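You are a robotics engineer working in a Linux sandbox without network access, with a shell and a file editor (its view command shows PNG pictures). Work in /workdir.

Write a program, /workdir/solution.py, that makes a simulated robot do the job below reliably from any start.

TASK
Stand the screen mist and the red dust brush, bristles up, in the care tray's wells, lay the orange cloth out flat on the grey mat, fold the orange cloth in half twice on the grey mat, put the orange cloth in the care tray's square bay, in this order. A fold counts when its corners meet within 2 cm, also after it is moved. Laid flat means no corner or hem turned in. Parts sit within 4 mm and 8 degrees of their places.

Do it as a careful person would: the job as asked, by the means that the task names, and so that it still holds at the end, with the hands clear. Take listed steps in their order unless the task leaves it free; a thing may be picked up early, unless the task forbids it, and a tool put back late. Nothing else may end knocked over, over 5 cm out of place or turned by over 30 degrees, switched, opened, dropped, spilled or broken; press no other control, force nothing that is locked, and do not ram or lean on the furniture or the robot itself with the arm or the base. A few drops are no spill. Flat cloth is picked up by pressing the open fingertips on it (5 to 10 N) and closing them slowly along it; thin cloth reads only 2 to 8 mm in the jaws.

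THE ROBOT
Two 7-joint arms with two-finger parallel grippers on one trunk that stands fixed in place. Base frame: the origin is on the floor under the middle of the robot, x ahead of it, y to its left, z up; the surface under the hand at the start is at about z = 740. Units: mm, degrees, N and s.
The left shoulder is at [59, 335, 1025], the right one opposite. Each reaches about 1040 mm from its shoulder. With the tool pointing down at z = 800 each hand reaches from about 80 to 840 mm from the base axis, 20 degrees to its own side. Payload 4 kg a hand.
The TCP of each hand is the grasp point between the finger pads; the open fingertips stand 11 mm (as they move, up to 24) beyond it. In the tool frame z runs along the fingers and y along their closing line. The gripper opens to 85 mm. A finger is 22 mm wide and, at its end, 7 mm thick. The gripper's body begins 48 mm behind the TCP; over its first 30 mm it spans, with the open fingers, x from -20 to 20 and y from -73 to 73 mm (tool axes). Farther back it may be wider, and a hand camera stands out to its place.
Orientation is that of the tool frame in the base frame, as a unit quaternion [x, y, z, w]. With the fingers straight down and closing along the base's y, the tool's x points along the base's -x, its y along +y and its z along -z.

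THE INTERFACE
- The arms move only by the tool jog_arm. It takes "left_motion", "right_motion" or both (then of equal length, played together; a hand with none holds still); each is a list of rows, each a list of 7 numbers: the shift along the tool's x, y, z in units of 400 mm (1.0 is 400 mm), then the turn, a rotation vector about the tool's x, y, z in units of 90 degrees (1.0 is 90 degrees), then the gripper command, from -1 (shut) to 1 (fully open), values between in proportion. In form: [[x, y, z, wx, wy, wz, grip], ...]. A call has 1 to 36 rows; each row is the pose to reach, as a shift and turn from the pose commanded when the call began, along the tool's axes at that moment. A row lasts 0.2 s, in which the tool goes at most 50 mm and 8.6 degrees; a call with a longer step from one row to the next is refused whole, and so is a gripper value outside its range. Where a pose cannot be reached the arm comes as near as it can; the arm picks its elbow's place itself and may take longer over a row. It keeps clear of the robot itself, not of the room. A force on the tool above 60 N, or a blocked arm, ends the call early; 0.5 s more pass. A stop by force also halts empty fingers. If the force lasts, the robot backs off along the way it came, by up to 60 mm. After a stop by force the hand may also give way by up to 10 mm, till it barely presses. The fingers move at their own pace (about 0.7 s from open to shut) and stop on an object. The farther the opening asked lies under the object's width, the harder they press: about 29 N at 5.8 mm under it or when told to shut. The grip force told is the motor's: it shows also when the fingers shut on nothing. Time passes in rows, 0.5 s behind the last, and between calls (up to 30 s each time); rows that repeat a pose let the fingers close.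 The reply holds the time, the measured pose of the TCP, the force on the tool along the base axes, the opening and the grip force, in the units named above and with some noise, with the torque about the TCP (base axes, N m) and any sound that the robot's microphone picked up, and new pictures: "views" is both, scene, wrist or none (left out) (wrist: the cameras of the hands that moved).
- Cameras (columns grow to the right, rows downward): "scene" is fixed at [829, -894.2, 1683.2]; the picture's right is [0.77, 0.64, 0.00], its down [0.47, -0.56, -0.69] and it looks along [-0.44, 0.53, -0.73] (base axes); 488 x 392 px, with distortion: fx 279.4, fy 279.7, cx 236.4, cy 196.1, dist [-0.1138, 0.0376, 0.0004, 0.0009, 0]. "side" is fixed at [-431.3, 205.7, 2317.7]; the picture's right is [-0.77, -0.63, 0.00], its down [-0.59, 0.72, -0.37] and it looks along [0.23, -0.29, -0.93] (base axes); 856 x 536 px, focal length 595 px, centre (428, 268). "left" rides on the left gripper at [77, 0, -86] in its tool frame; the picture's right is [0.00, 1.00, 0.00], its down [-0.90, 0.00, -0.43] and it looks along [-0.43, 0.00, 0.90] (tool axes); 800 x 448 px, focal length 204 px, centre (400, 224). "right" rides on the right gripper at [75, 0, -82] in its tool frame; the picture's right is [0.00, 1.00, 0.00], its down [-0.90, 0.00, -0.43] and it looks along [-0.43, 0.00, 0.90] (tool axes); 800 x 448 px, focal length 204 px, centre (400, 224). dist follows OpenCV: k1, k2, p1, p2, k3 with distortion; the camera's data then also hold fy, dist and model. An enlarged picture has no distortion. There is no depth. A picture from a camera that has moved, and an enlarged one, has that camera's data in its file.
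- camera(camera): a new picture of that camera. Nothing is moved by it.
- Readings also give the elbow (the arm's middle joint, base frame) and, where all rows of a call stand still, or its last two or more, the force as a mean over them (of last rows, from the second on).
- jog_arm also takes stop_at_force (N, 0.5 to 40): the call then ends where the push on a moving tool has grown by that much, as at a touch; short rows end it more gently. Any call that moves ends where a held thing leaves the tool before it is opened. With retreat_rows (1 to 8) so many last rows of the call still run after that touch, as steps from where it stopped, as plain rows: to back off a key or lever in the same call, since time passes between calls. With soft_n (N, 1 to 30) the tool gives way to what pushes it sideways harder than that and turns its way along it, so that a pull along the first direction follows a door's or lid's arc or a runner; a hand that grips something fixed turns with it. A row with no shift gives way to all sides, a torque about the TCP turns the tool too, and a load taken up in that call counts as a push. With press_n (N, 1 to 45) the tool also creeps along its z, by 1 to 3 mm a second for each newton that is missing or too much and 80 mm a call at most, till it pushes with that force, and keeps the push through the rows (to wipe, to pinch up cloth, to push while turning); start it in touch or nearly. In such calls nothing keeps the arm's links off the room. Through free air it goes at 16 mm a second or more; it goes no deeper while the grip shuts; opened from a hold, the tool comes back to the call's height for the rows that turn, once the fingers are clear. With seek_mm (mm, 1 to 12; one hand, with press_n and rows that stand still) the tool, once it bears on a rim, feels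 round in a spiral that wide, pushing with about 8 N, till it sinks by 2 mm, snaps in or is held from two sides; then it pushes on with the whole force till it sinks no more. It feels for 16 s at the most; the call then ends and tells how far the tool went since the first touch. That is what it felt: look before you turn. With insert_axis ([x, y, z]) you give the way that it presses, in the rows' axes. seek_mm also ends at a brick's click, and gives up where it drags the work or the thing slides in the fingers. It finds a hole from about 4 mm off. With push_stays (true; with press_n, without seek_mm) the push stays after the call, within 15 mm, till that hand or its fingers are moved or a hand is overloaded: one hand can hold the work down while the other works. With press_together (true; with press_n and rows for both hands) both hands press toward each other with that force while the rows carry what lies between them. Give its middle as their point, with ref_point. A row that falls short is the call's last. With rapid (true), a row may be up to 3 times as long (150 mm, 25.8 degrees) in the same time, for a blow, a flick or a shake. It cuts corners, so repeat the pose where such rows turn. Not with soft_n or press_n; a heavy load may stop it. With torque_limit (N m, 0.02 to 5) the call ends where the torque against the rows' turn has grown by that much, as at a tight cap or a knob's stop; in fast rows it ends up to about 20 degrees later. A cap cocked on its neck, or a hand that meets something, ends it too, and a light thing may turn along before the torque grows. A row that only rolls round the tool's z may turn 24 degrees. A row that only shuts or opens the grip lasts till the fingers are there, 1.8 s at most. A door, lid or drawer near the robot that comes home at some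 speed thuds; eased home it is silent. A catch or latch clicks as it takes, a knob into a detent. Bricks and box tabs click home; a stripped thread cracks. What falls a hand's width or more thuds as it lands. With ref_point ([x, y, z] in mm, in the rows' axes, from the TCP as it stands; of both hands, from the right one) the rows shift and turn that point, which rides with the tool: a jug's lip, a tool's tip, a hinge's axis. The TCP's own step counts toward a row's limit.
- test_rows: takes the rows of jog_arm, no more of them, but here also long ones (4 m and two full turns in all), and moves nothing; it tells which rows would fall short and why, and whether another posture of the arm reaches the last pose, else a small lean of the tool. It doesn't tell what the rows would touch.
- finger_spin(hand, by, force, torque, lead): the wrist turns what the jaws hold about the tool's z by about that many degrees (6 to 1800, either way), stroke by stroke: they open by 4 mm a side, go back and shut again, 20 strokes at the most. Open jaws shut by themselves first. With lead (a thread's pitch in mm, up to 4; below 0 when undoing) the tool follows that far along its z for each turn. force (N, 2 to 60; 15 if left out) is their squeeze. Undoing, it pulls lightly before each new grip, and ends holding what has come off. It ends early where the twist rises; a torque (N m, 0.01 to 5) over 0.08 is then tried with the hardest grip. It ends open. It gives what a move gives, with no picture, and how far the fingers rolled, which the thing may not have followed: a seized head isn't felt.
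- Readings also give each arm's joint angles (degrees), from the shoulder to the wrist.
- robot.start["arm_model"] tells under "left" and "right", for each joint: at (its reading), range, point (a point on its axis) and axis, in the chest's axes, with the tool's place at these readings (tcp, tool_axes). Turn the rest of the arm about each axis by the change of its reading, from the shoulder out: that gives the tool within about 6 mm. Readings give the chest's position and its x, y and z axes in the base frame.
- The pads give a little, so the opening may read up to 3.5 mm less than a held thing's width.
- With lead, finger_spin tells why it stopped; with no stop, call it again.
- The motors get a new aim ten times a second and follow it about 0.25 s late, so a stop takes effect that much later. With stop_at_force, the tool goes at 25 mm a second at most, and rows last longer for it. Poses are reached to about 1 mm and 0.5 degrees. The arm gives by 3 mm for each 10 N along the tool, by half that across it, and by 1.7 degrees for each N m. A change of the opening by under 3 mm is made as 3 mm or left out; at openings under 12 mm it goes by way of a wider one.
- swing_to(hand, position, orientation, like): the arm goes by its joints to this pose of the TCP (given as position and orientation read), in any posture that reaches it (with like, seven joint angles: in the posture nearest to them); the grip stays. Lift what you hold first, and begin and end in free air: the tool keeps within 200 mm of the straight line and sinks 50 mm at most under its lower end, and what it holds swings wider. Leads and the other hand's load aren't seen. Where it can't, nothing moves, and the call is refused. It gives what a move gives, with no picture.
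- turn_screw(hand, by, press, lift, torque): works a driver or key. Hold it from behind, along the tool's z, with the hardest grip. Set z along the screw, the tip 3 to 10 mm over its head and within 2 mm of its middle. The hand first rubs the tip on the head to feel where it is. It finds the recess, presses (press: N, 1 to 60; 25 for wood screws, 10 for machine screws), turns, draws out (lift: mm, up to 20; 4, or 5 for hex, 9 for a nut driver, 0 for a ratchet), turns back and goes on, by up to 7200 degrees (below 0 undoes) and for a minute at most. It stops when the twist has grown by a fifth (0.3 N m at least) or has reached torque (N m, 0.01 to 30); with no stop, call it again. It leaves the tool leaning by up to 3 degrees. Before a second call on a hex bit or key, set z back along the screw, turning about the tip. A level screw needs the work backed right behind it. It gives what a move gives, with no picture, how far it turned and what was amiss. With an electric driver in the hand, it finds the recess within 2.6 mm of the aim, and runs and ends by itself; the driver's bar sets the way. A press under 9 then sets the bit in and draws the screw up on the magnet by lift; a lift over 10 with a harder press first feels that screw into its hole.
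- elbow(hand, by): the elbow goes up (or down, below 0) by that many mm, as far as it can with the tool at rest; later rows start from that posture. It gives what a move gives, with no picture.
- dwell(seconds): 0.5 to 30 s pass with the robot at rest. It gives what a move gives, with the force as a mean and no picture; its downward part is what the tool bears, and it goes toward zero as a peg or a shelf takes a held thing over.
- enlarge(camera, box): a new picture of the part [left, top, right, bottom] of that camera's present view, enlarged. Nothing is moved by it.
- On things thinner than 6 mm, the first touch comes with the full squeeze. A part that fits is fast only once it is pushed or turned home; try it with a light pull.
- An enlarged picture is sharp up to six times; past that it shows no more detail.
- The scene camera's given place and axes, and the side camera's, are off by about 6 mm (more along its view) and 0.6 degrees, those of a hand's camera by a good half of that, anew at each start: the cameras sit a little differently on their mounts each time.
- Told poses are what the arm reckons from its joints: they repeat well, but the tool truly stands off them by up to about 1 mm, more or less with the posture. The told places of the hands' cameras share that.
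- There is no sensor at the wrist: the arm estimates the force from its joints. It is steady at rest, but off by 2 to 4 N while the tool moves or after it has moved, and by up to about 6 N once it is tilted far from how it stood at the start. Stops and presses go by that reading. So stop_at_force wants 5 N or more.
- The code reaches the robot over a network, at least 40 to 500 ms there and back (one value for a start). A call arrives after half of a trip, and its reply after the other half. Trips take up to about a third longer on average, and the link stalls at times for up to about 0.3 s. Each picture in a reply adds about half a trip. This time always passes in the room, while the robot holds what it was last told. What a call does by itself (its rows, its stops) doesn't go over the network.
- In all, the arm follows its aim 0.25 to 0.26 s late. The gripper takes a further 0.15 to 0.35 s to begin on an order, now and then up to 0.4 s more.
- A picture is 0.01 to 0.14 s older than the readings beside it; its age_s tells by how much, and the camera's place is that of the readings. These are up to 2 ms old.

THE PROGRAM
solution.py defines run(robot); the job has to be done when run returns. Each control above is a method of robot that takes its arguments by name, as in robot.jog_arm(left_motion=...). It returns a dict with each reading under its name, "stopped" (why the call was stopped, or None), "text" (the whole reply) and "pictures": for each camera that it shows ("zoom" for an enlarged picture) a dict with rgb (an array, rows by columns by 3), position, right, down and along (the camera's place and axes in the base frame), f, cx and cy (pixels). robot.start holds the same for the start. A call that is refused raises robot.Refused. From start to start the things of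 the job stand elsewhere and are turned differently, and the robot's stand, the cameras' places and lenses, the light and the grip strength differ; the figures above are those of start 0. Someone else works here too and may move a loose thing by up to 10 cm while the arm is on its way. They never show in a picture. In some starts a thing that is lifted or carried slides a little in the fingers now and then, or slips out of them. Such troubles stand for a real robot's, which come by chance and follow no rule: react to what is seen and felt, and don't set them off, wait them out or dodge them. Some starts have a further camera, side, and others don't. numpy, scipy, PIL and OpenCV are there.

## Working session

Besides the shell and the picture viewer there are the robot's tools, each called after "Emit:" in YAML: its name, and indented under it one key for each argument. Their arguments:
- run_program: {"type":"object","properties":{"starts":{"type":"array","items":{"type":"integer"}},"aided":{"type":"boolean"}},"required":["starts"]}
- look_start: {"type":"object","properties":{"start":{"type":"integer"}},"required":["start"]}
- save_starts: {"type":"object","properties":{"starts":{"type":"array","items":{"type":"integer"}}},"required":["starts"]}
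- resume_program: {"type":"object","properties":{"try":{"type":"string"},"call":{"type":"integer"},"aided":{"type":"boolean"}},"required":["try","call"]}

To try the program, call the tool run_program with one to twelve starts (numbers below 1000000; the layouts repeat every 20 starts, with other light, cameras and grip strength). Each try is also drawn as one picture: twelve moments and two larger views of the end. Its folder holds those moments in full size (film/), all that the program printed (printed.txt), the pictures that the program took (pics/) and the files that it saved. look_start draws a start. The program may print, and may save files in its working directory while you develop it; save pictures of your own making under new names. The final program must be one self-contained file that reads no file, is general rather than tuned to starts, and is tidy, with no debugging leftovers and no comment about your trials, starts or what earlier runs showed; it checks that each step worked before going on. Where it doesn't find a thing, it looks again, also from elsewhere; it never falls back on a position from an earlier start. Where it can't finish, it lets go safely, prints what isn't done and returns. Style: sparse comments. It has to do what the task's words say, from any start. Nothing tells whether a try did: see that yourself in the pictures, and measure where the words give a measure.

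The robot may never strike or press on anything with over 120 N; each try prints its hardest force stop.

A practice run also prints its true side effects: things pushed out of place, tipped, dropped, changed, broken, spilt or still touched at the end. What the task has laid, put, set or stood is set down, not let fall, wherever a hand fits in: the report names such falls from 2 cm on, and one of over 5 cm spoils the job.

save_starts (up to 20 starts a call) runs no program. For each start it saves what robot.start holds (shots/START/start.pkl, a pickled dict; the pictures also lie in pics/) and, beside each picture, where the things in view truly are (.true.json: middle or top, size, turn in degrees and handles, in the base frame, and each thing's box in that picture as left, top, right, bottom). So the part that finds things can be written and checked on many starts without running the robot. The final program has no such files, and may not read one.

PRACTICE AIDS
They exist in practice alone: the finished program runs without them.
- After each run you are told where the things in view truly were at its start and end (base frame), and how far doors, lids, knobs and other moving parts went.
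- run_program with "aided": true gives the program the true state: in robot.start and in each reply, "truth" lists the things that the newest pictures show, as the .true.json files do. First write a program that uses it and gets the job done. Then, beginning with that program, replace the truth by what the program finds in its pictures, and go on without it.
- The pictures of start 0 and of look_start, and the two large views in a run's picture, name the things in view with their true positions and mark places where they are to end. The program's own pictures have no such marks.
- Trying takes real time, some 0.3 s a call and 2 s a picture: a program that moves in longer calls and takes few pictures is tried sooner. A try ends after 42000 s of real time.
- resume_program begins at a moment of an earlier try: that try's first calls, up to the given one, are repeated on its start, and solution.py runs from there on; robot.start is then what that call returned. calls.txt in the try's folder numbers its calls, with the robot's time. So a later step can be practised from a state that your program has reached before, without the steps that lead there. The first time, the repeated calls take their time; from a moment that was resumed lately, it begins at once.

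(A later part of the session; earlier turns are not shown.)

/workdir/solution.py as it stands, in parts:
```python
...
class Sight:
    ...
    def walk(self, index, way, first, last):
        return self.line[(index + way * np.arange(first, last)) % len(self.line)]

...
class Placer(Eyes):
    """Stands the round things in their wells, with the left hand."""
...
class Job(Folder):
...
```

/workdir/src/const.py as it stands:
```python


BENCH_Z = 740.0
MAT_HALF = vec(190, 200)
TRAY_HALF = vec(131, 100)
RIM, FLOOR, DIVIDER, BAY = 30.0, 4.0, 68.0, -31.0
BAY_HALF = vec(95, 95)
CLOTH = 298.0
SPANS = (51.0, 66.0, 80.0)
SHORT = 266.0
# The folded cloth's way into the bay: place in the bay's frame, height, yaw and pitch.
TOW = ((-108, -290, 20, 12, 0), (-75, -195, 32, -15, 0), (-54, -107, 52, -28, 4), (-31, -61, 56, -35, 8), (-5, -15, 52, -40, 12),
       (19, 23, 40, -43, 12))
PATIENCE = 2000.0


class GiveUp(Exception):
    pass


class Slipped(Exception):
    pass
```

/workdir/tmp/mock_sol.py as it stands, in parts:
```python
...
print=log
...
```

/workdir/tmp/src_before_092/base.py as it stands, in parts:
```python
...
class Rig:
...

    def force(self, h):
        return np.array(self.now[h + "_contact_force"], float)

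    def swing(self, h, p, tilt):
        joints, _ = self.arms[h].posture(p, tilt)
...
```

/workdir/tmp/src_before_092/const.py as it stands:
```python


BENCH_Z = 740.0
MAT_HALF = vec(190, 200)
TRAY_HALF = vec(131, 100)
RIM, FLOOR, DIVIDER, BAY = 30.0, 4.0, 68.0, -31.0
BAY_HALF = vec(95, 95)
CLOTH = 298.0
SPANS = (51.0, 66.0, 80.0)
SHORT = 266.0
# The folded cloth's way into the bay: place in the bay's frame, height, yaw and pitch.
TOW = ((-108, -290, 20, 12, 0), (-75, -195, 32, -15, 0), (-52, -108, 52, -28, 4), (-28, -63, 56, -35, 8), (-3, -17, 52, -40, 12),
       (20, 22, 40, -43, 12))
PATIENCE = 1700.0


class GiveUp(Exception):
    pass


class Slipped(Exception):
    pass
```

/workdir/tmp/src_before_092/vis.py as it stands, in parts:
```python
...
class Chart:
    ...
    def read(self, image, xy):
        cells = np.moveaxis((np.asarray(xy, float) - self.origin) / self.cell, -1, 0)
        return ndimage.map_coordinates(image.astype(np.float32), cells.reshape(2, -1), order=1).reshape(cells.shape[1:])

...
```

View /workdir/tmp/a.png

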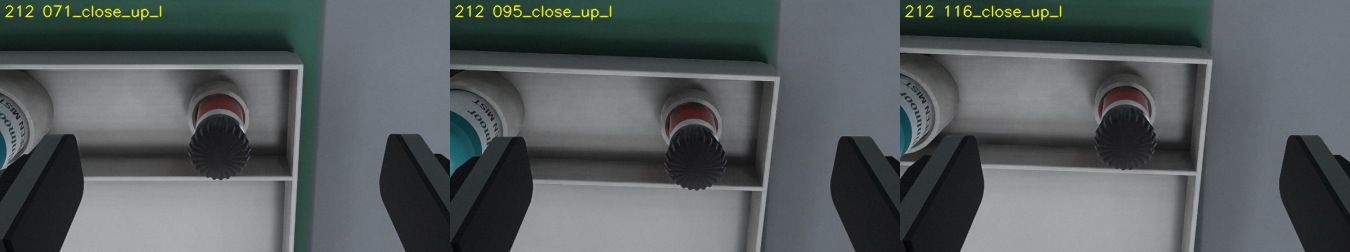

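```bash
cd /workdir; ./build.sh dev blog t; (CLOTH=flat NH=8 timeout 280 python3 mock.py 14 > tmp/m14.out 2>&1; tail -3 tmp/m14.out; tail -5 tmp/mock14/log.txt | cut -c1-160); ./build.sh dev blog exp22; (W=2 timeout 280 python3 mock.py 2 > tmp/m2.out 2>&1; tail -3 tmp/m2.out; grep -E "DONE|SEATED|CRASH|Stopped" tmp/mock2/log.txt | cut -c1-160); ./build.sh; cat src/t.py; sed -n 1,200p mock.py | cut -c1-220
```

```text
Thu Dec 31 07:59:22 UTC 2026
False
False
sim time 171
#93 168.4s/16 enla look<_lk C[[624,-288,741],[608,-381,741],[676,-292,782],[683,-174,741]] 0.22
OPEN 97/22 box [0, 0] 0 [147.0, 147.0] gap 1.8 fill 1.006
CHECK False [145. 145.] 1.8 pairs [94, 125] spread 220 [[-24, -4, -10], [-40, -97, -10], [28, -8, 31], [35, 110, -10]]
#94 169.3s/17 jog_ rise<clear_hands | l [628,145,1061] [0,8,0] w85.0 F[0,0,0] | r [628,-185,1061] [0,8,0] w85.0 F[0,0,0] C[[624,-288,741],[608,-381,741],[676,-2
#95 171.0s/17 jog_ clear_hands | l [470,260,1070] [0,12,0] w85.0 F[0,0,0] | r [470,-260,1070] [0,12,0] w85.0 F[0,0,0] C[[624,-288,741],[608,-381,741],[676,-292,
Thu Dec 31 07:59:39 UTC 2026
start 2
sim time 1004
SEATED True
MIST DONE
SEATED True
BRUSH DONE
Stopped: cap. Not done: fold the cloth and put it in the bay; see that the screen mist still stands; see that the dust brush still stands.
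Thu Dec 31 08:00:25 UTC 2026

def run(robot):
    import builtins; P=builtins.print
    g=Job(robot); g.survey(); m=g.mat; g.see_tray(); bay=Frame(m.world(-11,310),m.angle,(95,95))
    s=g.look(); s=g.look()
    P('slant'); g.taut=250; g.turn_out(s,[],0,0); P('way'); g.turn_out(s,[],0,0); P('look'); g.look()
    Folder.left_behind=lambda *a:0; P('fold2',g.fold_again(Frame(m.world(g.centre(),3),0,(149,75)),5))
    P('stow',g.stow(Frame(m.world(-70,-90),0,(75,75)),bay,52)); P(g.in_bay(bay)); g.fetch(bay); P(g.put_away())
    g.clear_hands()
"""Kinematic stand-in for smoke tests: flat rendering, no physics."""
import sys,os,pickle,json,glob,runpy,numpy as np,cv2
from scipy.spatial.transform import Rotation as R
class Robot:
    class Refused(Exception): pass
    def __init__(s,k,ns):
        s.start=pickle.load(open(f'/workdir/shots/{k}/start.pkl','rb')); T={}
        for f in glob.glob(f'/workdir/shots/{k}/pics/*.true.json'):
            for t in json.load(open(f))['things']: T[t['name']]=t
        s.T=T; s.start['truth']=list(T.values()); s.ns=ns
        s.p={h:np.array(s.start[h+'_position']) for h in('left','right')}
        s.r={h:R.from_quat(s.start[h+'_orientation']) for h in s.p}; s.w={h:85. for h in s.p}; s.t=0
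        s.cam={h:{k:s.r[h].inv().apply(np.array(s.start['pictures'][h][k])-(s.p[h] if k=='position' else 0)) for k in('position','right','down','along')} for h in s.p}
        s.arm={h:ns['Arm'](s.start,h) for h in s.p}
        c=np.array(T['orange cloth']['centre'][:2]); s.poly=c+np.array([[-80,0],[0,-110],[80,0],[0,110]])
        m=np.array(T['grey mat']['top'][:2]); s.m=m
        s.foot={n:np.r_[T[n]['centre'][:2],740.] for n in('screen mist','red dust brush')}; s.held=None
        mode=os.environ.get('CLOTH',''); s.heap=s.poly; s.npic=0
        if mode=='flat': s.poly=m+np.array([[-1,-1],[1,-1],[1,1],[-1,1]])*148
        if mode=='half': s.poly=m+np.array([[-1,-1],[float(os.environ.get("X",0)),-1],[float(os.environ.get("X",0)),1],[-1,1]])*148
        if mode=='kite': s.poly=m+np.array([[-40,-250],[50,60],[-40,140],[-130,60]])
    def reply(s,pics=None):
        d={'stopped':None,'text':'','time_s':round(s.t,1),'truth':s.start['truth'],'pictures':pics or {}}
        for h in s.p:
            d.update({h+'_position':s.p[h].tolist(),h+'_orientation':s.r[h].as_quat().tolist(),h+'_grip_width':max(s.w[h],float(os.environ.get('W',2))),h+'_grip_force':0,h+'_contact_force':[0,0,0],h+'_joint angles':[0,25
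        return d
    def jog_arm(s,**kw):
        for h in s.p:
            rows=kw.get(h+'_motion')
            if rows is None: continue
            rows=np.array(rows); assert len(rows)<=36
            st=np.diff(np.vstack([np.zeros(7),rows]),axis=0); rr=R.from_rotvec(np.vstack([np.zeros(3),rows[:,3:6]])*90,degrees=True)
            if np.linalg.norm(st[:,:3],axis=1).max()*400>50.01 or np.degrees((rr[:-1].inv()*rr[1:]).magnitude()).max()>8.6: print('refused'); raise s.Refused('step')
            P=s.p[h]+s.r[h].apply(rows[:,:3]*400); Rs=s.r[h]*rr[1:]
            for i in sorted({len(rows)//3,2*len(rows)//3,len(rows)-1}):
                q,miss=s.arm[h].posture(P[i],s.ns['tilt_of'](Rs[i]))
                if miss>2: print('UNREACHABLE',h,P[i].round(),s.ns['tilt_of'](Rs[i]).round(),q.round(),round(miss))
            s.p[h]=P[-1]; s.r[h]=Rs[-1]; s.w[h]=(rows[-1,6]+1)*42.5; n=len(rows)
            if h=='left':
                for nm,wd in(('screen mist',38),('red dust brush',24)):
                    if s.held is None and s.w[h]<wd and np.linalg.norm(s.p[h]-s.foot[nm]-(0,0,50))<22: s.held=(nm,wd,s.r[h].inv().apply(s.foot[nm]-s.p[h]))
                if s.held and s.w[h]>s.held[1]+1: s.held=None
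                if s.held:
                    s.w[h]=s.held[1]-1; ft=s.p[h]+s.r[h].apply(s.held[2]); s.p[h][2]+=max(0,744-ft[2])*(ft[0]>s.m[0]); s.foot[s.held[0]]=s.p[h]+s.r[h].apply(s.held[2])
        s.t+=n*.2+.7
        return s.reply()
    def swing_to(s,hand,position,orientation,like=None):
        s.p[hand]=np.array(position); s.r[hand]=R.from_quat(orientation); s.t+=8; return s.reply()
    def dwell(s,seconds): s.t+=seconds; return s.reply()
    def elbow(s,hand,by): return s.reply()
    def render(s,h,f,cx,cy):
        p={k:s.r[h].apply(v)+(s.p[h] if k=='position' else 0) for k,v in s.cam[h].items()}; p.update(f=f,cx=cx,cy=cy)
        v,u=np.mgrid[:448,:800]+.5; d=p['along']+((u-cx)/f)[...,None]*p['right']+((v-cy)/f)[...,None]*p['down']
        xy=(p['position']+d*(740-p['position'][2])/np.minimum(d[...,2:],-1e-3))[...,:2]; q=xy-s.m
        im=np.full((448,800,3),(110,100,90),np.uint8)
        im[(q[...,0]>-222)&(q[...,0]<480)&(q[...,1]<455)&(q[...,1]>-1400)]=(50,95,72)
        im[(abs(q[...,0])<190)&(abs(q[...,1])<200)]=(125,125,128)
        ins=np.ones((448,800),bool)
        s.npic+=1; poly=s.heap if s.npic<=int(os.environ.get('NH',9)) else s.poly
        for a,b in zip(poly,np.roll(poly,-1,0)): ins&=(b[0]-a[0])*(xy[...,1]-a[1])-(b[1]-a[1])*(xy[...,0]-a[0])>0
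        im[ins]=(170,85,30); p['rgb']=im; ns=s.ns; T=np.array(s.T['care tray']['centre'][:2]); Fr=ns['Frame']
        def pl(pts,z): return (ns['project'](p,ns['lift_to'](pts,z)).clip(-3000,3000)*16-8).astype(np.int32)
        if p['position'][2]>800 and (np.r_[T,770]-p['position'])@p['along']>60:
            cv2.fillConvexPoly(im,pl(Fr(T,0,(131,100)).corners(),770),(120,120,118),16,4)
            for hf,c in(((131,100),0),((69.5,100),0)):
                for a,b in(((-131,-100),(131,-97)),((-131,97),(131,100)),((-131,-100),(-128,100)),((128,-100),(131,100)),((66.5,-100),(69.5,100))):
                    cv2.fillConvexPoly(im,pl(T+np.array([a,(b[0],a[1]),b,(a[0],b[1])]),770),(215,215,215),16,4)
            for it in(ns['MIST'],ns['BRUSH']):
                for r,c in((it.well.outer,215),(it.well.inner,80)): cv2.fillConvexPoly(im,pl(T+it.well.place+ns['circle'](40)*r,740+it.well.height),(c,c,c),16,4)
        for it in(ns['MIST'],ns['BRUSH']):
            ft=s.foot[it.name]
            if (ft-p['position'])@p['along']<60: continue
            for t,l in it.paint(p,ns['Pose'](ft),(it.well.height-4)*(abs(ft[2]-744)<2)).items(): im[l>127]={'teal':(30,100,105),'grey':(190,190,190),'red':(90,30,25),'dark':(38,38,38)}[t.__name__]
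        return p
    def camera(s,camera): return s.reply({camera:s.render(camera,204.5,400,224)})
    def enlarge(s,camera,box):
        k=min(800/(box[2]-box[0]),448/(box[3]-box[1]))
        return s.reply({'zoom':s.render(camera,204.5*k,400-((box[0]+box[2])/2-400)*k,224-((box[1]+box[3])/2-224)*k)})
D='/workdir/tmp/mock'+sys.argv[1]; os.makedirs(D,exist_ok=True); os.chdir(D)
for k in sys.argv[1:]:
    for f in glob.glob('*'): os.remove(f)
    ns=runpy.run_path('/workdir/solution.py'); print('start',k); r=Robot(int(k),ns); ns['run'](r); print('sim time',round(r.t))
    if os.path.exists('log.txt'): os.system("grep -A30 CRASH log.txt")
```

```bash
cd /workdir; cat > src/t2.py <<'E'

Job.fold_and_stow=lambda self: print('cloth stub')
_s=Placer.seated
def _s2(self,*a):
    r=_s(self,*a); print('seated',a[0].name,a[2],r); return r
Placer.seated=_s2
E
./build.sh t2; timeout 250 python3 mock.py 2 | tail; ./build.sh; python3 -m pyflakes solution.py 2>&1 | head; python3 - <<'E'
import ast,re
s=open('/workdir/solution.py').read(); t=ast.parse(s)
names=[n.name for n in ast.walk(t) if isinstance(n,(ast.FunctionDef,ast.ClassDef))]+[x.id for n in t.body if isinstance(n,ast.Assign) for tg in n.targets for x in ast.walk(tg) if isinstance(x,ast.Name)]
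print('unused:',[n for n in set(names) if len(re.findall(r'\b'+n+r'\b',s))<2])
print('lines',s.count('\n'),'max len',max(map(len,s.split('\n'))),'prints',s.count('print('),'open(',len(re.findall(r'\bopen\(',s)),'truth' in s)
print([l for l in s.split('\n') if '#' in l])
E
cat src/vis.py src/bench.py
```

```text
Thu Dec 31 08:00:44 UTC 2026
start 2
seated screen mist 4 True
seated red dust brush 4 True
cloth stub
seated screen mist 8 True
seated red dust brush 8 True
sim time 89
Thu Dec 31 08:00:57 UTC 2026
python3.13: No module named pyflakes
unused: ['force']
lines 1694 max len 141 prints 3 open( 0 False
["# The folded cloth's way into the bay: place in the bay's frame, height, yaw and pitch.", '        # A side hem that is turned in stays clamped in the pinches until the cloth gets a quarter turn.', '        # A corner that stays turned in while it hangs has to be taken itself.']


def project(pic, points):
    d = np.asarray(points, float) - pic["position"]
    depth = np.maximum(d @ pic["along"], 1e-3)
    x, y = (d @ pic["right"]) / depth, (d @ pic["down"]) / depth
    if pic.get("dist") is not None:
        k1, k2, p1, p2, k3 = pic["dist"]
        r2 = np.minimum(x * x + y * y, 6.0)
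        grow = 1 + r2 * (k1 + r2 * (k2 + r2 * k3))
        x, y = x * grow + 2 * p1 * x * y + p2 * (r2 + 2 * x * x), y * grow + 2 * p2 * x * y + p1 * (r2 + 2 * y * y)
    return np.stack([pic["cx"] + pic["f"] * x, pic["cy"] + pic.get("fy", pic["f"]) * y], -1)


def lift_to(xy, z):
    xy = np.asarray(xy, float)
    return np.concatenate([xy, np.broadcast_to(z, xy.shape[:-1])[..., None]], -1)


def sample(pic, image, points):
    """The image's values where the points show; NaN outside the picture."""
    uv = project(pic, points) - 0.5
    return ndimage.map_coordinates(image, [uv[..., 1], uv[..., 0]], order=1, cval=np.nan)


def remounted(pic, fix):
    """The picture with its camera shifted (mm) and turned (degrees) along its own axes."""
    axes = np.array([pic["right"], pic["down"], pic["along"]])
    right, down, along = Rotation.from_rotvec(fix[3:], degrees=True).as_matrix().T @ axes
    return dict(pic, position=pic["position"] + fix[:3] @ axes, right=right, down=down, along=along)


def channels(rgb, blur=0.7):
    return np.moveaxis(cv2.GaussianBlur(rgb.astype(np.float32), (0, 0), blur), -1, 0)


def warmth(rgb, blur=0.7):
    """Below zero on the green bench, near zero on grey, above zero on orange and red."""
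    r, g, _ = channels(rgb, blur)
    return (r - g) / (r + g + 8)


def green(rgb):
    r, g, b = channels(rgb)
    return (g - r > 0.14 * (r + g + 8)) & (g > b)


def grey(rgb):
    r, g, b = channels(rgb)
    return (np.abs(r - g) < 0.1 * (r + g)) & (np.abs(b - g) < 0.16 * (b + g)) & (g > 48)


def orange(rgb):
    r, g, b = channels(rgb)
    return (r - g > 0.04 * (r + g + 8)) & (r - b > 0.24 * (r + b + 8)) & (g > 0.28 * r)


def disc(radius):
    size = 2 * int(round(radius)) + 1
    return cv2.getStructuringElement(cv2.MORPH_ELLIPSE, (size, size))


def morph(mask, how, radius):
    return cv2.morphologyEx(mask.astype(np.uint8), how, disc(radius)) > 0


def largest(mask):
    labels, count = ndimage.label(mask)
    return labels == 1 + np.argmax(np.bincount(labels.ravel())[1:]) if count else mask


def hull_of(mask):
    out = np.zeros(mask.shape, np.uint8)
    if mask.any():
        cv2.fillConvexPoly(out, cv2.convexHull(cv2.findNonZero(mask.astype(np.uint8))), 1)
    return out > 0


class Chart:
    """A grid on a level; rows run along x, columns along y."""

    def __init__(self, middle, half, z, cell=1.0):
        self.cell, self.z = cell, z
        self.origin = np.asarray(middle[:2], float) - half
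        self.shape = tuple((2 * np.asarray(half) / cell).astype(int) + 1)
        self.xy = self.origin + np.moveaxis(np.indices(self.shape), 0, -1) * cell

    def draw(self, pic, image=None, z=None):
        uv = project(pic, lift_to(self.xy, self.z if z is None else z)).clip(-9, 9999).astype(np.float32) - 0.5
        return cv2.remap(pic["rgb"] if image is None else image, uv[..., 0], uv[..., 1], cv2.INTER_LINEAR)

    def mask(self, pic, test, z=None):
        return self.draw(pic, test(pic["rgb"]).astype(np.float32), z) > 0.5

    def read(self, image, xy):
        cells = np.moveaxis((np.asarray(xy, float) - self.origin) / self.cell, -1, 0)
        return ndimage.map_coordinates(image.astype(np.float32), cells.reshape(2, -1), order=1).reshape(cells.shape[1:])

    def outline(self, mask):
        """The border of the mask as points 1 mm apart, counterclockwise."""
        found, _ = cv2.findContours(mask.astype(np.uint8), cv2.RETR_EXTERNAL, cv2.CHAIN_APPROX_NONE)
        line = self.origin + max(found, key=len)[:, 0, ::-1] * self.cell
        if cv2.contourArea(line.astype(np.float32), True) < 0:
            line = line[::-1]
        line = ndimage.gaussian_filter1d(line, 1.0 / self.cell, axis=0, mode="wrap")
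        line = np.vstack([line, line[:1]])
        run = np.r_[0, np.cumsum(np.linalg.norm(np.diff(line, axis=0), axis=1))]
        return np.stack([np.interp(np.arange(0, run[-1]), run, line[:, k]) for k in (0, 1)], 1)


class Frame:
    """A place and heading on the bench, with half a length and half a width."""

    def __init__(self, middle, angle, half=(0.0, 0.0)):
        self.middle, self.angle, self.half = np.array(middle[:2], float), float(angle), np.array(half, float)
        self.axes = np.array([toward(angle), toward(angle + 90)])

    @classmethod
    def around(cls, points, near=0.0):
        box = cv2.boxPoints(cv2.minAreaRect(np.asarray(points, np.float32))).astype(float)
        frame = cls(box.mean(0), near + wrap(heading(box[1] - box[0]) - near, 90))
        frame.half = np.abs(frame.local(box)).mean(0)
        return frame

    def world(self, *uv):
        return self.middle + np.asarray(uv[0] if len(uv) == 1 else uv, float) @ self.axes

    def local(self, xy):
        return (np.asarray(xy, float)[..., :2] - self.middle) @ self.axes.T

    def outside(self, xy):
        return (np.abs(self.local(xy)) - self.half).max(-1)

    def corners(self, margin=0.0):
        return self.world(np.array([[-1, -1], [1, -1], [1, 1], [-1, 1]]) * (self.half + margin))


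def find_mat(pics, z):
    """The wide plain grey patch within the green bench."""
    chart = Chart(vec(650, 0), vec(500, 750), z, 3.0)
    bench = sum(chart.mask(pic, green).astype(int) for pic in pics)
    plain = sum(chart.mask(pic, grey).astype(int) for pic in pics)
    inside = hull_of(morph(bench > 0, cv2.MORPH_OPEN, 4))
    patch = inside & (plain > 0) & (bench == 0)
    room = ndimage.distance_transform_edt(morph(patch, cv2.MORPH_CLOSE, 1)) * chart.cell
    if room.max() < 115:
        return None
    seed = chart.xy[np.unravel_index(room.argmax(), room.shape)]
    worth = np.where(bench > 0, -2.0, patch * 1.0)
    across = np.linspace(-1, 1, 41)
    ring = np.vstack([np.c_[across, across * 0 + s] for s in (-1, 1)] + [np.c_[across * 0 + s, across] for s in (-1, 1)])
    shifts = np.moveaxis(np.mgrid[-90:91:5, -90:91:5], 0, -1).reshape(-1, 1, 2)
    best = (-np.inf, None)
    for angle in range(-44, 46, 2):
        frame = Frame(seed, angle, MAT_HALF)
        fit = (chart.read(worth, frame.world(ring * (MAT_HALF - 7)) + shifts)
               + chart.read(bench > 0, frame.world(ring * (MAT_HALF + 7)) + shifts)).mean(1)
        if fit.max() > best[0]:
            best = (fit.max(), Frame(seed + shifts[fit.argmax(), 0], angle, MAT_HALF))
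    return best[1] if best[0] > 0.7 else None


def mat_edge(pic, mat, z, reach):
    """Points on the level z where the picture turns from the mat's grey to the bench's green."""
    tone, is_grey, is_green = warmth(pic["rgb"]), grey(pic["rgb"]) * 1.0, green(pic["rgb"]) * 1.0
    steps = np.arange(-reach, reach + 0.1, 0.25)
    points = []
    for axis in (0, 1):
        for sign in (-1, 1):
            for along in np.linspace(-0.85, 0.85, 30) * mat.half[1 - axis]:
                uv = np.full((len(steps), 2), along)
                uv[:, axis] = sign * (mat.half[axis] + steps)
                line = lift_to(mat.world(uv), z)
                values = sample(pic, tone, line)
                if np.isnan(values).any() or sample(pic, is_grey, line[:12]).min() < 0.9 \
                        or sample(pic, is_green, line[-12:]).min() < 0.9:
                    continue
                share = np.clip((values - values[-12:].mean()) / (values[:12].mean() - values[-12:].mean()), 0, 1)
                if np.abs(share - 0.5).mean() > 0.3:
                    points.append(line[min(int(round(share.sum() - 0.5)), len(line) - 1)])
    return np.array(points).reshape(-1, 3)


def fit_mounts(views, mat, z):
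    """Refines the mat, the bench's height and both hand cameras' mounts from views of the mat's edge."""
    x = np.r_[mat.middle, mat.angle, mat.half, z, np.zeros(12)]
    prior = np.r_[np.full(3, 1e3), 5, 5, 8, np.tile([3, 3, 3, 0.4, 0.4, 0.4], 2)]
    start = x.copy()

    def unpack(x):
        return Frame(x[:2], x[2], x[3:5]), x[5], {"left": x[6:12], "right": x[12:]}

    def axes_of(pic):
        return np.array([pic["right"], pic["down"], pic["along"]])

    for reach in (16, 9):
        mat, z, fixes = unpack(x)
        seen = []
        for hand, raw in views:
            pic = remounted(raw, fixes[hand])
            seen.append((hand, raw, (mat_edge(pic, mat, z, reach) - pic["position"]) @ axes_of(pic).T))

        def miss(x):
            mat, z, fixes = unpack(x)
            out = [(x - start) / prior]
            for hand, raw, local in seen:
                pic = remounted(raw, fixes[hand])
                d = local @ axes_of(pic)
                out.append(mat.outside(pic["position"] + d * (z - pic["position"][2]) / d[:, 2:]) / 2.0)
            return np.concatenate(out)

        x = optimize.least_squares(miss, x, loss="soft_l1", f_scale=0.5, x_scale=np.minimum(prior, 3)).x
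    return unpack(x)
```

```bash
cd /workdir; python3 - <<'E'
def sub(f,a,b):
    s=open(f).read(); assert s.count(a)==1,(f,a); open(f,'w').write(s.replace(a,b))
sub('src/base.py','''    def force(self, h):
        return np.array(self.now[h + "_contact_force"], float)

''','')
sub('src/const.py','PATIENCE = 2000.0','PATIENCE = 2100.0')
E
grep -n "\.force(" src/dev.py src/blog.py; ./build.sh; W=2 timeout 400 python3 mock.py 2 | tail -3; cp solution.py tmp/solution_092.py; tail -32 solution.py
```

```text
src/dev.py:29:                s+=f" | {h[0]} {ints(self.pos(h))} {ints(self.tilt(h))} w{self.width(h)} F{ints(self.force(h))}"
start 2
Stopped: the orange cloth does not lie flat. Not done: fold the cloth and put it in the bay; see that the screen mist still stands; see that the dust brush still stands.
sim time 2124

class Job(Folder):

    def __init__(self, robot):
        super().__init__(robot)
        self.steps = [("find the mat", self.survey),
                      ("stand the screen mist in its well", lambda: self.stand_in_well(MIST, BRUSH)),
                      ("stand the dust brush in its well", lambda: self.stand_in_well(BRUSH, MIST)),
                      ("fold the cloth and put it in the bay", self.fold_and_stow),
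                      ("see that the screen mist still stands", lambda: self.keep_in_well(MIST, BRUSH)),
                      ("see that the dust brush still stands", lambda: self.keep_in_well(BRUSH, MIST))]

    def work(self):
        while self.steps:
            self.steps[0][1]()
            del self.steps[0]

    def clear_hands(self):
        """Sets down what the hands still hold and takes them up and away."""
        if self.grips:
            self.recover()
        self.rise(HANDS, 200)
        self.run({h: [(*self.rest_pose(h), 85)] for h in HANDS})


def run(robot):
    job = Job(robot)
    try:
        job.work()
    except (GiveUp, robot.Refused) as trouble:
        print(f"Stopped: {trouble}. Not done: {'; '.join(name for name, _ in job.steps)}.")
    job.clear_hands()
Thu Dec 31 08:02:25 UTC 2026
```

Emit:
run_program:
  starts: [300,302,304,306,307,309,311,312,314,316,317,318]

```text
start 300: the program ran to its end; ended at 420 s after 226 calls; force stops 0; side effects: none; picture: runs/092_start300/film.png
truly, at the start (base frame, mm): screen mist middle [516.0, 294.0, 785.0], turned -87.0 degrees; red dust brush middle [508.0, 224.0, 768.0], turned 44.0 degrees; orange cloth middle [555.0, -303.0, 762.0], its own corners [[553.0, -313.0, 741.0], [534.0, -404.0, 741.0], [555.0, -283.0, 808.0], [616.0, -231.0, 741.0]], 27% lying open; grey mat top [668.0, -45.0, 740.0], turned -90.0 degrees; care tray's square bay top [657.0, 265.0, 744.0], turned -90.0 degrees; care tray middle [688.0, 265.0, 755.0], turned -90.0 degrees; white charging lead middle [767.0, -410.0, 742.0]
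truly, at the end (base frame, mm): screen mist middle [786.0, 323.0, 789.0], turned -81.0 degrees; red dust brush middle [786.0, 207.0, 772.0], turned 40.0 degrees; orange cloth middle [661.0, 255.0, 747.0], its own corners [[612.0, 175.0, 745.0], [613.0, 169.0, 746.0], [611.0, 172.0, 746.0], [614.0, 174.0, 748.0]], 26% lying open; grey mat top [668.0, -45.0, 740.0], turned -90.0 degrees; care tray's square bay top [657.0, 265.0, 744.0], turned -90.0 degrees; care tray middle [688.0, 265.0, 755.0], turned -90.0 degrees

start 302: the program ran to its end; ended at 436 s after 206 calls; force stops 0; side effects: none; picture: runs/092_start302/film.png
truly, at the start (base frame, mm): screen mist middle [349.0, 353.0, 785.0], turned 64.0 degrees; red dust brush middle [340.0, 220.0, 768.0], turned -126.0 degrees; orange cloth middle [447.0, -240.0, 758.0], its own corners [[448.0, -248.0, 741.0], [458.0, -344.0, 741.0], [440.0, -263.0, 787.0], [493.0, -160.0, 741.0]], 26% lying open; grey mat top [518.0, 5.0, 740.0], turned -90.0 degrees; care tray's square bay top [507.0, 315.0, 744.0], turned -90.0 degrees; care tray middle [538.0, 315.0, 755.0], turned -90.0 degrees; white charging lead middle [617.0, -360.0, 742.0]
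truly, at the end (base frame, mm): screen mist middle [637.0, 378.0, 789.0], turned 64.0 degrees; red dust brush middle [637.0, 262.0, 772.0], turned -126.0 degrees; orange cloth middle [513.0, 301.0, 747.0], its own corners [[470.0, 225.0, 763.0], [464.0, 222.0, 760.0], [464.0, 222.0, 762.0], [473.0, 222.0, 766.0]], 27% lying open; grey mat top [518.0, 5.0, 740.0], turned -90.0 degrees; care tray's square bay top [508.0, 319.0, 744.0], turned -90.0 degrees; care tray middle [539.0, 319.0, 755.0], turned -90.0 degrees; white charging lead middle [617.0, -360.0, 742.0]; small flat plug middle [716.0, -334.0, 744.0], turned -90.0 degrees; black charging lead middle [617.0, -484.0, 742.0]; wide plug middle [717.0, -386.0, 744.0], turned -90.0 degrees

start 304: the program ran to its end; ended at 2145 s after 1059 calls; force stops 0; side effects: none; picture: runs/092_start304/film.png
truly, at the start (base frame, mm): screen mist middle [401.0, 405.0, 785.0], turned -83.0 degrees; red dust brush middle [393.0, 336.0, 768.0], turned 152.0 degrees; orange cloth middle [470.0, -209.0, 763.0], its own corners [[468.0, -224.0, 742.0], [460.0, -310.0, 741.0], [470.0, -178.0, 783.0], [483.0, -108.0, 741.0]], 22% lying open; grey mat top [568.0, 55.0, 740.0], turned -90.0 degrees; care tray's square bay top [557.0, 365.0, 744.0], turned -90.0 degrees; care tray middle [588.0, 365.0, 755.0], turned -90.0 degrees; white charging lead middle [667.0, -310.0, 742.0]; small flat plug middle [766.0, -284.0, 744.0], turned -90.0 degrees; wide plug middle [767.0, -336.0, 744.0], turned -90.0 degrees; black charging lead middle [667.0, -434.0, 742.0]; round pin plug middle [770.0, -408.0, 744.0], turned -90.0 degrees
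truly, at the end (base frame, mm): screen mist middle [686.0, 430.0, 789.0], turned -83.0 degrees; red dust brush middle [685.0, 313.0, 772.0], turned 152.0 degrees; orange cloth middle [481.0, -30.0, 743.0], its own corners [[562.0, -89.0, 741.0], [548.0, -95.0, 742.0], [546.0, -104.0, 744.0], [566.0, -87.0, 741.0]], 29% lying open; grey mat top [568.0, 55.0, 740.0], turned -90.0 degrees; care tray's square bay top [556.0, 371.0, 744.0], turned -90.0 degrees; care tray middle [587.0, 371.0, 755.0], turned -90.0 degrees; white charging lead middle [667.0, -310.0, 742.0]; black charging lead middle [667.0, -434.0, 742.0]; small flat plug middle [766.0, -284.0, 744.0], turned -90.0 degrees
Stopped: the folds did not come out even. Not done: fold the cloth and put it in the bay; see that the screen mist still stands; see that the dust brush still stands.

start 306: the program ran to its end; ended at 2225 s after 1234 calls; force stops 1, the hardest at 66 N; side effects: none; picture: runs/092_start306/film.png
truly, at the start (base frame, mm): screen mist middle [343.0, 343.0, 785.0], turned -81.0 degrees; red dust brush middle [344.0, 250.0, 768.0], turned -147.0 degrees; orange cloth middle [411.0, -296.0, 762.0], its own corners [[423.0, -301.0, 741.0], [411.0, -393.0, 741.0], [399.0, -279.0, 807.0], [459.0, -199.0, 741.0]], 24% lying open; grey mat top [518.0, 5.0, 740.0], turned -90.0 degrees; care tray's square bay top [507.0, 315.0, 744.0], turned -90.0 degrees; care tray middle [538.0, 315.0, 755.0], turned -90.0 degrees; white charging lead middle [617.0, -360.0, 742.0]
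truly, at the end (base frame, mm): screen mist middle [637.0, 372.0, 789.0], turned -81.0 degrees; red dust brush middle [636.0, 256.0, 772.0], turned -145.0 degrees; orange cloth middle [517.0, 292.0, 750.0], its own corners [[491.0, 222.0, 770.0], [472.0, 216.0, 772.0], [476.0, 214.0, 777.0], [483.0, 214.0, 778.0]], 25% lying open; grey mat top [518.0, 5.0, 740.0], turned -90.0 degrees; care tray's square bay top [507.0, 315.0, 744.0], turned -90.0 degrees; care tray middle [538.0, 315.0, 755.0], turned -90.0 degrees; white charging lead middle [617.0, -360.0, 742.0]; small flat plug middle [716.0, -334.0, 744.0], turned -90.0 degrees; black charging lead middle [617.0, -484.0, 742.0]; wide plug middle [717.0, -386.0, 744.0], turned -90.0 degrees
Stopped: the orange cloth did not come to lie neatly in the bay. Not done: fold the cloth and put it in the bay; see that the screen mist still stands; see that the dust brush still stands.

start 307: the program ran to its end; ended at 419 s after 192 calls; force stops 0; side effects: none; picture: runs/092_start307/film.png
truly, at the start (base frame, mm): screen mist middle [444.0, 254.0, 785.0], turned 36.0 degrees; red dust brush middle [468.0, 188.0, 768.0], turned 24.0 degrees; orange cloth middle [524.0, -262.0, 758.0], its own corners [[550.0, -270.0, 749.0], [545.0, -350.0, 741.0], [525.0, -241.0, 768.0], [588.0, -169.0, 741.0]], 29% lying open; grey mat top [618.0, -45.0, 740.0], turned -90.0 degrees; care tray's square bay top [607.0, 265.0, 744.0], turned -90.0 degrees; white charging lead middle [717.0, -410.0, 742.0]; care tray middle [638.0, 265.0, 755.0], turned -90.0 degrees; small flat plug middle [816.0, -384.0, 744.0], turned -90.0 degrees
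truly, at the end (base frame, mm): screen mist middle [734.0, 322.0, 789.0], turned 34.0 degrees; red dust brush middle [731.0, 205.0, 772.0], turned 26.0 degrees; orange cloth middle [602.0, 255.0, 746.0], its own corners [[546.0, 173.0, 746.0], [542.0, 175.0, 745.0], [547.0, 178.0, 748.0], [549.0, 172.0, 748.0]], 27% lying open; grey mat top [618.0, -45.0, 740.0], turned -90.0 degrees; care tray's square bay top [603.0, 265.0, 744.0], turned -91.0 degrees; care tray middle [634.0, 265.0, 755.0], turned -91.0 degrees; white charging lead middle [717.0, -410.0, 742.0]

start 309: the program ran to its end; ended at 905 s after 452 calls; force stops 1, the hardest at 72 N; side effects: none; picture: runs/092_start309/film.png
truly, at the start (base frame, mm): screen mist middle [444.0, 399.0, 785.0], turned 167.0 degrees; red dust brush middle [454.0, 322.0, 768.0], turned 31.0 degrees; orange cloth middle [538.0, -207.0, 761.0], its own corners [[560.0, -211.0, 741.0], [552.0, -297.0, 741.0], [541.0, -199.0, 783.0], [603.0, -125.0, 741.0]], 25% lying open; grey mat top [618.0, 55.0, 740.0], turned -90.0 degrees; care tray's square bay top [607.0, 365.0, 744.0], turned -90.0 degrees; care tray middle [638.0, 365.0, 755.0], turned -90.0 degrees; white charging lead middle [717.0, -310.0, 742.0]; small flat plug middle [816.0, -284.0, 744.0], turned -90.0 degrees; wide plug middle [817.0, -336.0, 744.0], turned -90.0 degrees; black charging lead middle [717.0, -434.0, 742.0]
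truly, at the end (base frame, mm): screen mist middle [736.0, 422.0, 789.0], turned 167.0 degrees; red dust brush middle [737.0, 306.0, 772.0], turned 32.0 degrees; orange cloth middle [600.0, 354.0, 750.0], its own corners [[544.0, 276.0, 750.0], [532.0, 294.0, 747.0], [536.0, 280.0, 745.0], [539.0, 275.0, 745.0]], 26% lying open; grey mat top [618.0, 55.0, 740.0], turned -90.0 degrees; care tray's square bay top [607.0, 365.0, 744.0], turned -90.0 degrees; care tray middle [638.0, 365.0, 755.0], turned -90.0 degrees; white charging lead middle [717.0, -310.0, 742.0]; black charging lead middle [717.0, -434.0, 742.0]
Stopped: the red dust brush was not found. Not done: see that the dust brush still stands.

start 311: the program ran to its end; ended at 568 s after 293 calls; force stops 0; side effects: none; picture: runs/092_start311/film.png
truly, at the start (base frame, mm): screen mist middle [463.0, 385.0, 785.0], turned -91.0 degrees; red dust brush middle [453.0, 301.0, 768.0], turned -123.0 degrees; orange cloth middle [516.0, -228.0, 765.0], its own corners [[563.0, -239.0, 741.0], [578.0, -310.0, 742.0], [523.0, -186.0, 792.0], [517.0, -140.0, 748.0]], 25% lying open; grey mat top [618.0, 55.0, 740.0], turned -90.0 degrees; care tray's square bay top [607.0, 365.0, 744.0], turned -90.0 degrees; care tray middle [638.0, 365.0, 755.0], turned -90.0 degrees
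truly, at the end (base frame, mm): screen mist middle [736.0, 422.0, 789.0], turned -91.0 degrees; red dust brush middle [737.0, 306.0, 772.0], turned -124.0 degrees; orange cloth middle [596.0, 371.0, 747.0], its own corners [[525.0, 304.0, 748.0], [524.0, 306.0, 748.0], [522.0, 309.0, 745.0], [523.0, 303.0, 745.0]], 26% lying open; grey mat top [618.0, 55.0, 740.0], turned -90.0 degrees; care tray's square bay top [607.0, 365.0, 744.0], turned -90.0 degrees; care tray middle [638.0, 365.0, 755.0], turned -90.0 degrees; white charging lead middle [717.0, -310.0, 742.0]; black charging lead middle [717.0, -434.0, 742.0]

start 312: the program ran to its end; ended at 2133 s after 1168 calls; force stops 0; side effects: none; picture: runs/092_start312/film.png
truly, at the start (base frame, mm): screen mist middle [416.0, 326.0, 785.0], turned -89.0 degrees; red dust brush middle [416.0, 278.0, 768.0], turned -179.0 degrees; orange cloth middle [482.0, -245.0, 763.0], its own corners [[487.0, -262.0, 741.0], [497.0, -355.0, 741.0], [460.0, -214.0, 783.0], [496.0, -136.0, 741.0]], 23% lying open; grey mat top [568.0, 5.0, 740.0], turned -90.0 degrees; care tray's square bay top [557.0, 315.0, 744.0], turned -90.0 degrees; care tray middle [588.0, 315.0, 755.0], turned -90.0 degrees; white charging lead middle [667.0, -360.0, 742.0]; small flat plug middle [766.0, -334.0, 744.0], turned -90.0 degrees; wide plug middle [767.0, -386.0, 744.0], turned -90.0 degrees; black charging lead middle [667.0, -484.0, 742.0]
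truly, at the end (base frame, mm): screen mist middle [690.0, 350.0, 789.0], turned -92.0 degrees; red dust brush middle [680.0, 233.0, 772.0], turned -117.0 degrees; orange cloth middle [557.0, 304.0, 747.0], its own corners [[489.0, 234.0, 746.0], [489.0, 236.0, 745.0], [484.0, 237.0, 749.0], [493.0, 232.0, 746.0]], 26% lying open; grey mat top [568.0, 5.0, 740.0], turned -90.0 degrees; care tray's square bay top [556.0, 301.0, 744.0], turned -94.0 degrees; care tray middle [587.0, 299.0, 755.0], turned -94.0 degrees; white charging lead middle [667.0, -360.0, 742.0]; black charging lead middle [667.0, -484.0, 742.0]; small flat plug middle [766.0, -334.0, 744.0], turned -90.0 degrees

start 314: the program ran to its end; ended at 2173 s after 1225 calls; force stops 1, the hardest at 65 N; side effects: none; picture: runs/092_start314/film.png
truly, at the start (base frame, mm): screen mist middle [552.0, 349.0, 785.0], turned 26.0 degrees; red dust brush middle [557.0, 263.0, 768.0], turned 119.0 degrees; orange cloth middle [627.0, -288.0, 766.0], its own corners [[625.0, -288.0, 741.0], [608.0, -380.0, 741.0], [676.0, -292.0, 782.0], [683.0, -174.0, 741.0]], 22% lying open; grey mat top [718.0, 5.0, 740.0], turned -90.0 degrees; care tray's square bay top [707.0, 315.0, 744.0], turned -90.0 degrees; care tray middle [738.0, 315.0, 755.0], turned -90.0 degrees
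truly, at the end (base frame, mm): screen mist middle [836.0, 373.0, 789.0], turned 26.0 degrees; red dust brush middle [836.0, 258.0, 772.0], turned 116.0 degrees; orange cloth middle [737.0, 13.0, 746.0], its own corners [[784.0, -55.0, 745.0], [812.0, 139.0, 748.0], [626.0, 146.0, 741.0], [643.0, -63.0, 741.0]], 60% lying open; grey mat top [718.0, 5.0, 740.0], turned -90.0 degrees; care tray's square bay top [707.0, 315.0, 744.0], turned -90.0 degrees; care tray middle [738.0, 315.0, 755.0], turned -90.0 degrees
Stopped: the orange cloth does not lie flat. Not done: fold the cloth and put it in the bay; see that the screen mist still stands; see that the dust brush still stands.

start 316: the program ran to its end; ended at 1357 s after 673 calls; force stops 0; side effects: none; picture: runs/092_start316/film.png
truly, at the start (base frame, mm): screen mist middle [402.0, 301.0, 785.0], turned -150.0 degrees; red dust brush middle [409.0, 235.0, 768.0], turned 106.0 degrees; orange cloth middle [467.0, -328.0, 764.0], its own corners [[470.0, -333.0, 741.0], [511.0, -422.0, 741.0], [490.0, -287.0, 792.0], [457.0, -210.0, 741.0]], 23% lying open; grey mat top [568.0, -45.0, 740.0], turned -90.0 degrees; care tray's square bay top [557.0, 265.0, 744.0], turned -90.0 degrees; white charging lead middle [667.0, -410.0, 742.0]; care tray middle [588.0, 265.0, 755.0], turned -90.0 degrees; small flat plug middle [766.0, -384.0, 744.0], turned -90.0 degrees; wide plug middle [767.0, -436.0, 744.0], turned -90.0 degrees
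truly, at the end (base frame, mm): screen mist middle [687.0, 325.0, 789.0], turned -148.0 degrees; red dust brush middle [687.0, 208.0, 772.0], turned 109.0 degrees; orange cloth middle [547.0, 269.0, 747.0], its own corners [[480.0, 198.0, 746.0], [477.0, 199.0, 745.0], [477.0, 204.0, 745.0], [478.0, 203.0, 746.0]], 26% lying open; grey mat top [568.0, -45.0, 740.0], turned -90.0 degrees; care tray's square bay top [557.0, 266.0, 744.0], turned -90.0 degrees; care tray middle [588.0, 266.0, 755.0], turned -90.0 degrees; white charging lead middle [667.0, -410.0, 742.0]

start 317: the program ran to its end; ended at 363 s after 186 calls; force stops 0; side effects: none; picture: runs/092_start317/film.png
truly, at the start (base frame, mm): screen mist middle [454.0, 283.0, 785.0], turned 21.0 degrees; red dust brush middle [447.0, 167.0, 768.0], turned -13.0 degrees; orange cloth middle [520.0, -311.0, 763.0], its own corners [[538.0, -302.0, 741.0], [512.0, -399.0, 741.0], [531.0, -289.0, 786.0], [580.0, -239.0, 741.0]], 23% lying open; grey mat top [618.0, -45.0, 740.0], turned -90.0 degrees; care tray's square bay top [607.0, 265.0, 744.0], turned -90.0 degrees; care tray middle [638.0, 265.0, 755.0], turned -90.0 degrees; white charging lead middle [717.0, -410.0, 742.0]
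truly, at the end (base frame, mm): screen mist middle [737.0, 323.0, 789.0], turned 20.0 degrees; red dust brush middle [737.0, 207.0, 772.0], turned -12.0 degrees; orange cloth middle [593.0, 272.0, 747.0], its own corners [[521.0, 207.0, 753.0], [524.0, 205.0, 749.0], [519.0, 205.0, 745.0], [518.0, 213.0, 745.0]], 26% lying open; grey mat top [618.0, -45.0, 740.0], turned -90.0 degrees; care tray's square bay top [607.0, 266.0, 744.0], turned -90.0 degrees; care tray middle [638.0, 266.0, 755.0], turned -90.0 degrees; white charging lead middle [717.0, -410.0, 742.0]

start 318: the program ran to its end; ended at 344 s after 186 calls; force stops 0; side effects: none; picture: runs/092_start318/film.png
truly, at the start (base frame, mm): screen mist middle [457.0, 380.0, 785.0], turned 76.0 degrees; red dust brush middle [452.0, 313.0, 768.0], turned -75.0 degrees; orange cloth middle [502.0, -247.0, 758.0], its own corners [[533.0, -265.0, 741.0], [518.0, -334.0, 741.0], [514.0, -259.0, 793.0], [579.0, -151.0, 741.0]], 26% lying open; grey mat top [618.0, 55.0, 740.0], turned -90.0 degrees; care tray's square bay top [607.0, 365.0, 744.0], turned -90.0 degrees; care tray middle [638.0, 365.0, 755.0], turned -90.0 degrees; white charging lead middle [717.0, -310.0, 742.0]; small flat plug middle [816.0, -284.0, 744.0], turned -90.0 degrees
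truly, at the end (base frame, mm): screen mist middle [737.0, 423.0, 789.0], turned 77.0 degrees; red dust brush middle [737.0, 308.0, 772.0], turned -75.0 degrees; orange cloth middle [587.0, 371.0, 747.0], its own corners [[511.0, 312.0, 759.0], [514.0, 309.0, 749.0], [511.0, 308.0, 748.0], [511.0, 311.0, 747.0]], 26% lying open; grey mat top [618.0, 55.0, 740.0], turned -90.0 degrees; care tray's square bay top [607.0, 365.0, 744.0], turned -90.0 degrees; care tray middle [638.0, 365.0, 755.0], turned -90.0 degrees; white charging lead middle [717.0, -310.0, 742.0]; black charging lead middle [717.0, -434.0, 742.0]
```

```bash
cd /workdir; cmp solution.py tmp/solution_092.py && echo same; ls runs/092_start309 runs/092_start309/pics | head -30; ls runs/092_start309/pics | tail -30; tail -30 runs/092_start309/calls.txt | cut -c1-160; for s in 304 306 312 314; do ls runs/092_start$s/pics | wc -l; done
```

```text
same
runs/092_start309:
calls.txt
film
film.png
pics
printed.txt
solution.py

runs/092_start309/pics:
000_left.json
000_left.png
000_right.json
000_right.png
000_scene.json
000_scene.png
000_side.json
000_side.png
006_left.json
006_left.png
007_right.json
007_right.png
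010_left.json
010_left.png
011_right.json
011_right.png
013_left.json
013_left.png
014_right.json
014_right.png
017_left.json
470_zoom.json
470_zoom.png
472_zoom.json
472_zoom.png
474_zoom.json
474_zoom.png
476_zoom.json
476_zoom.png
479_left.json
479_left.png
481_zoom.json
481_zoom.png
484_zoom.json
484_zoom.png
486_zoom.json
486_zoom.png
488_zoom.json
488_zoom.png
491_left.json
491_left.png
493_zoom.json
493_zoom.png
495_zoom.json
495_zoom.png
497_zoom.json
497_zoom.png
499_zoom.json
499_zoom.png
503_left.json
503_left.png
423 828.2 s enlarge
424 830.4 s jog_arm
425 830.4 s enlarge
426 841.9 s jog_arm
427 843.8 s jog_arm
428 843.9 s camera
429 846.3 s jog_arm
430 846.4 s enlarge
431 847.9 s jog_arm
432 847.9 s enlarge
433 856.8 s jog_arm
434 856.9 s enlarge
435 858.5 s jog_arm
436 858.5 s enlarge
437 874.8 s jog_arm
438 877.5 s jog_arm
439 877.6 s camera
440 880.1 s jog_arm
441 880.2 s enlarge
442 881.8 s jog_arm
443 881.9 s enlarge
444 890.7 s jog_arm
445 890.8 s enlarge
446 892.3 s jog_arm
447 892.4 s enlarge
448 901.0 s jog_arm
449 902.6 s jog_arm
450 902.7 s camera
451 903.5 s jog_arm
452 904.9 s jog_arm
366
512
498
510
```

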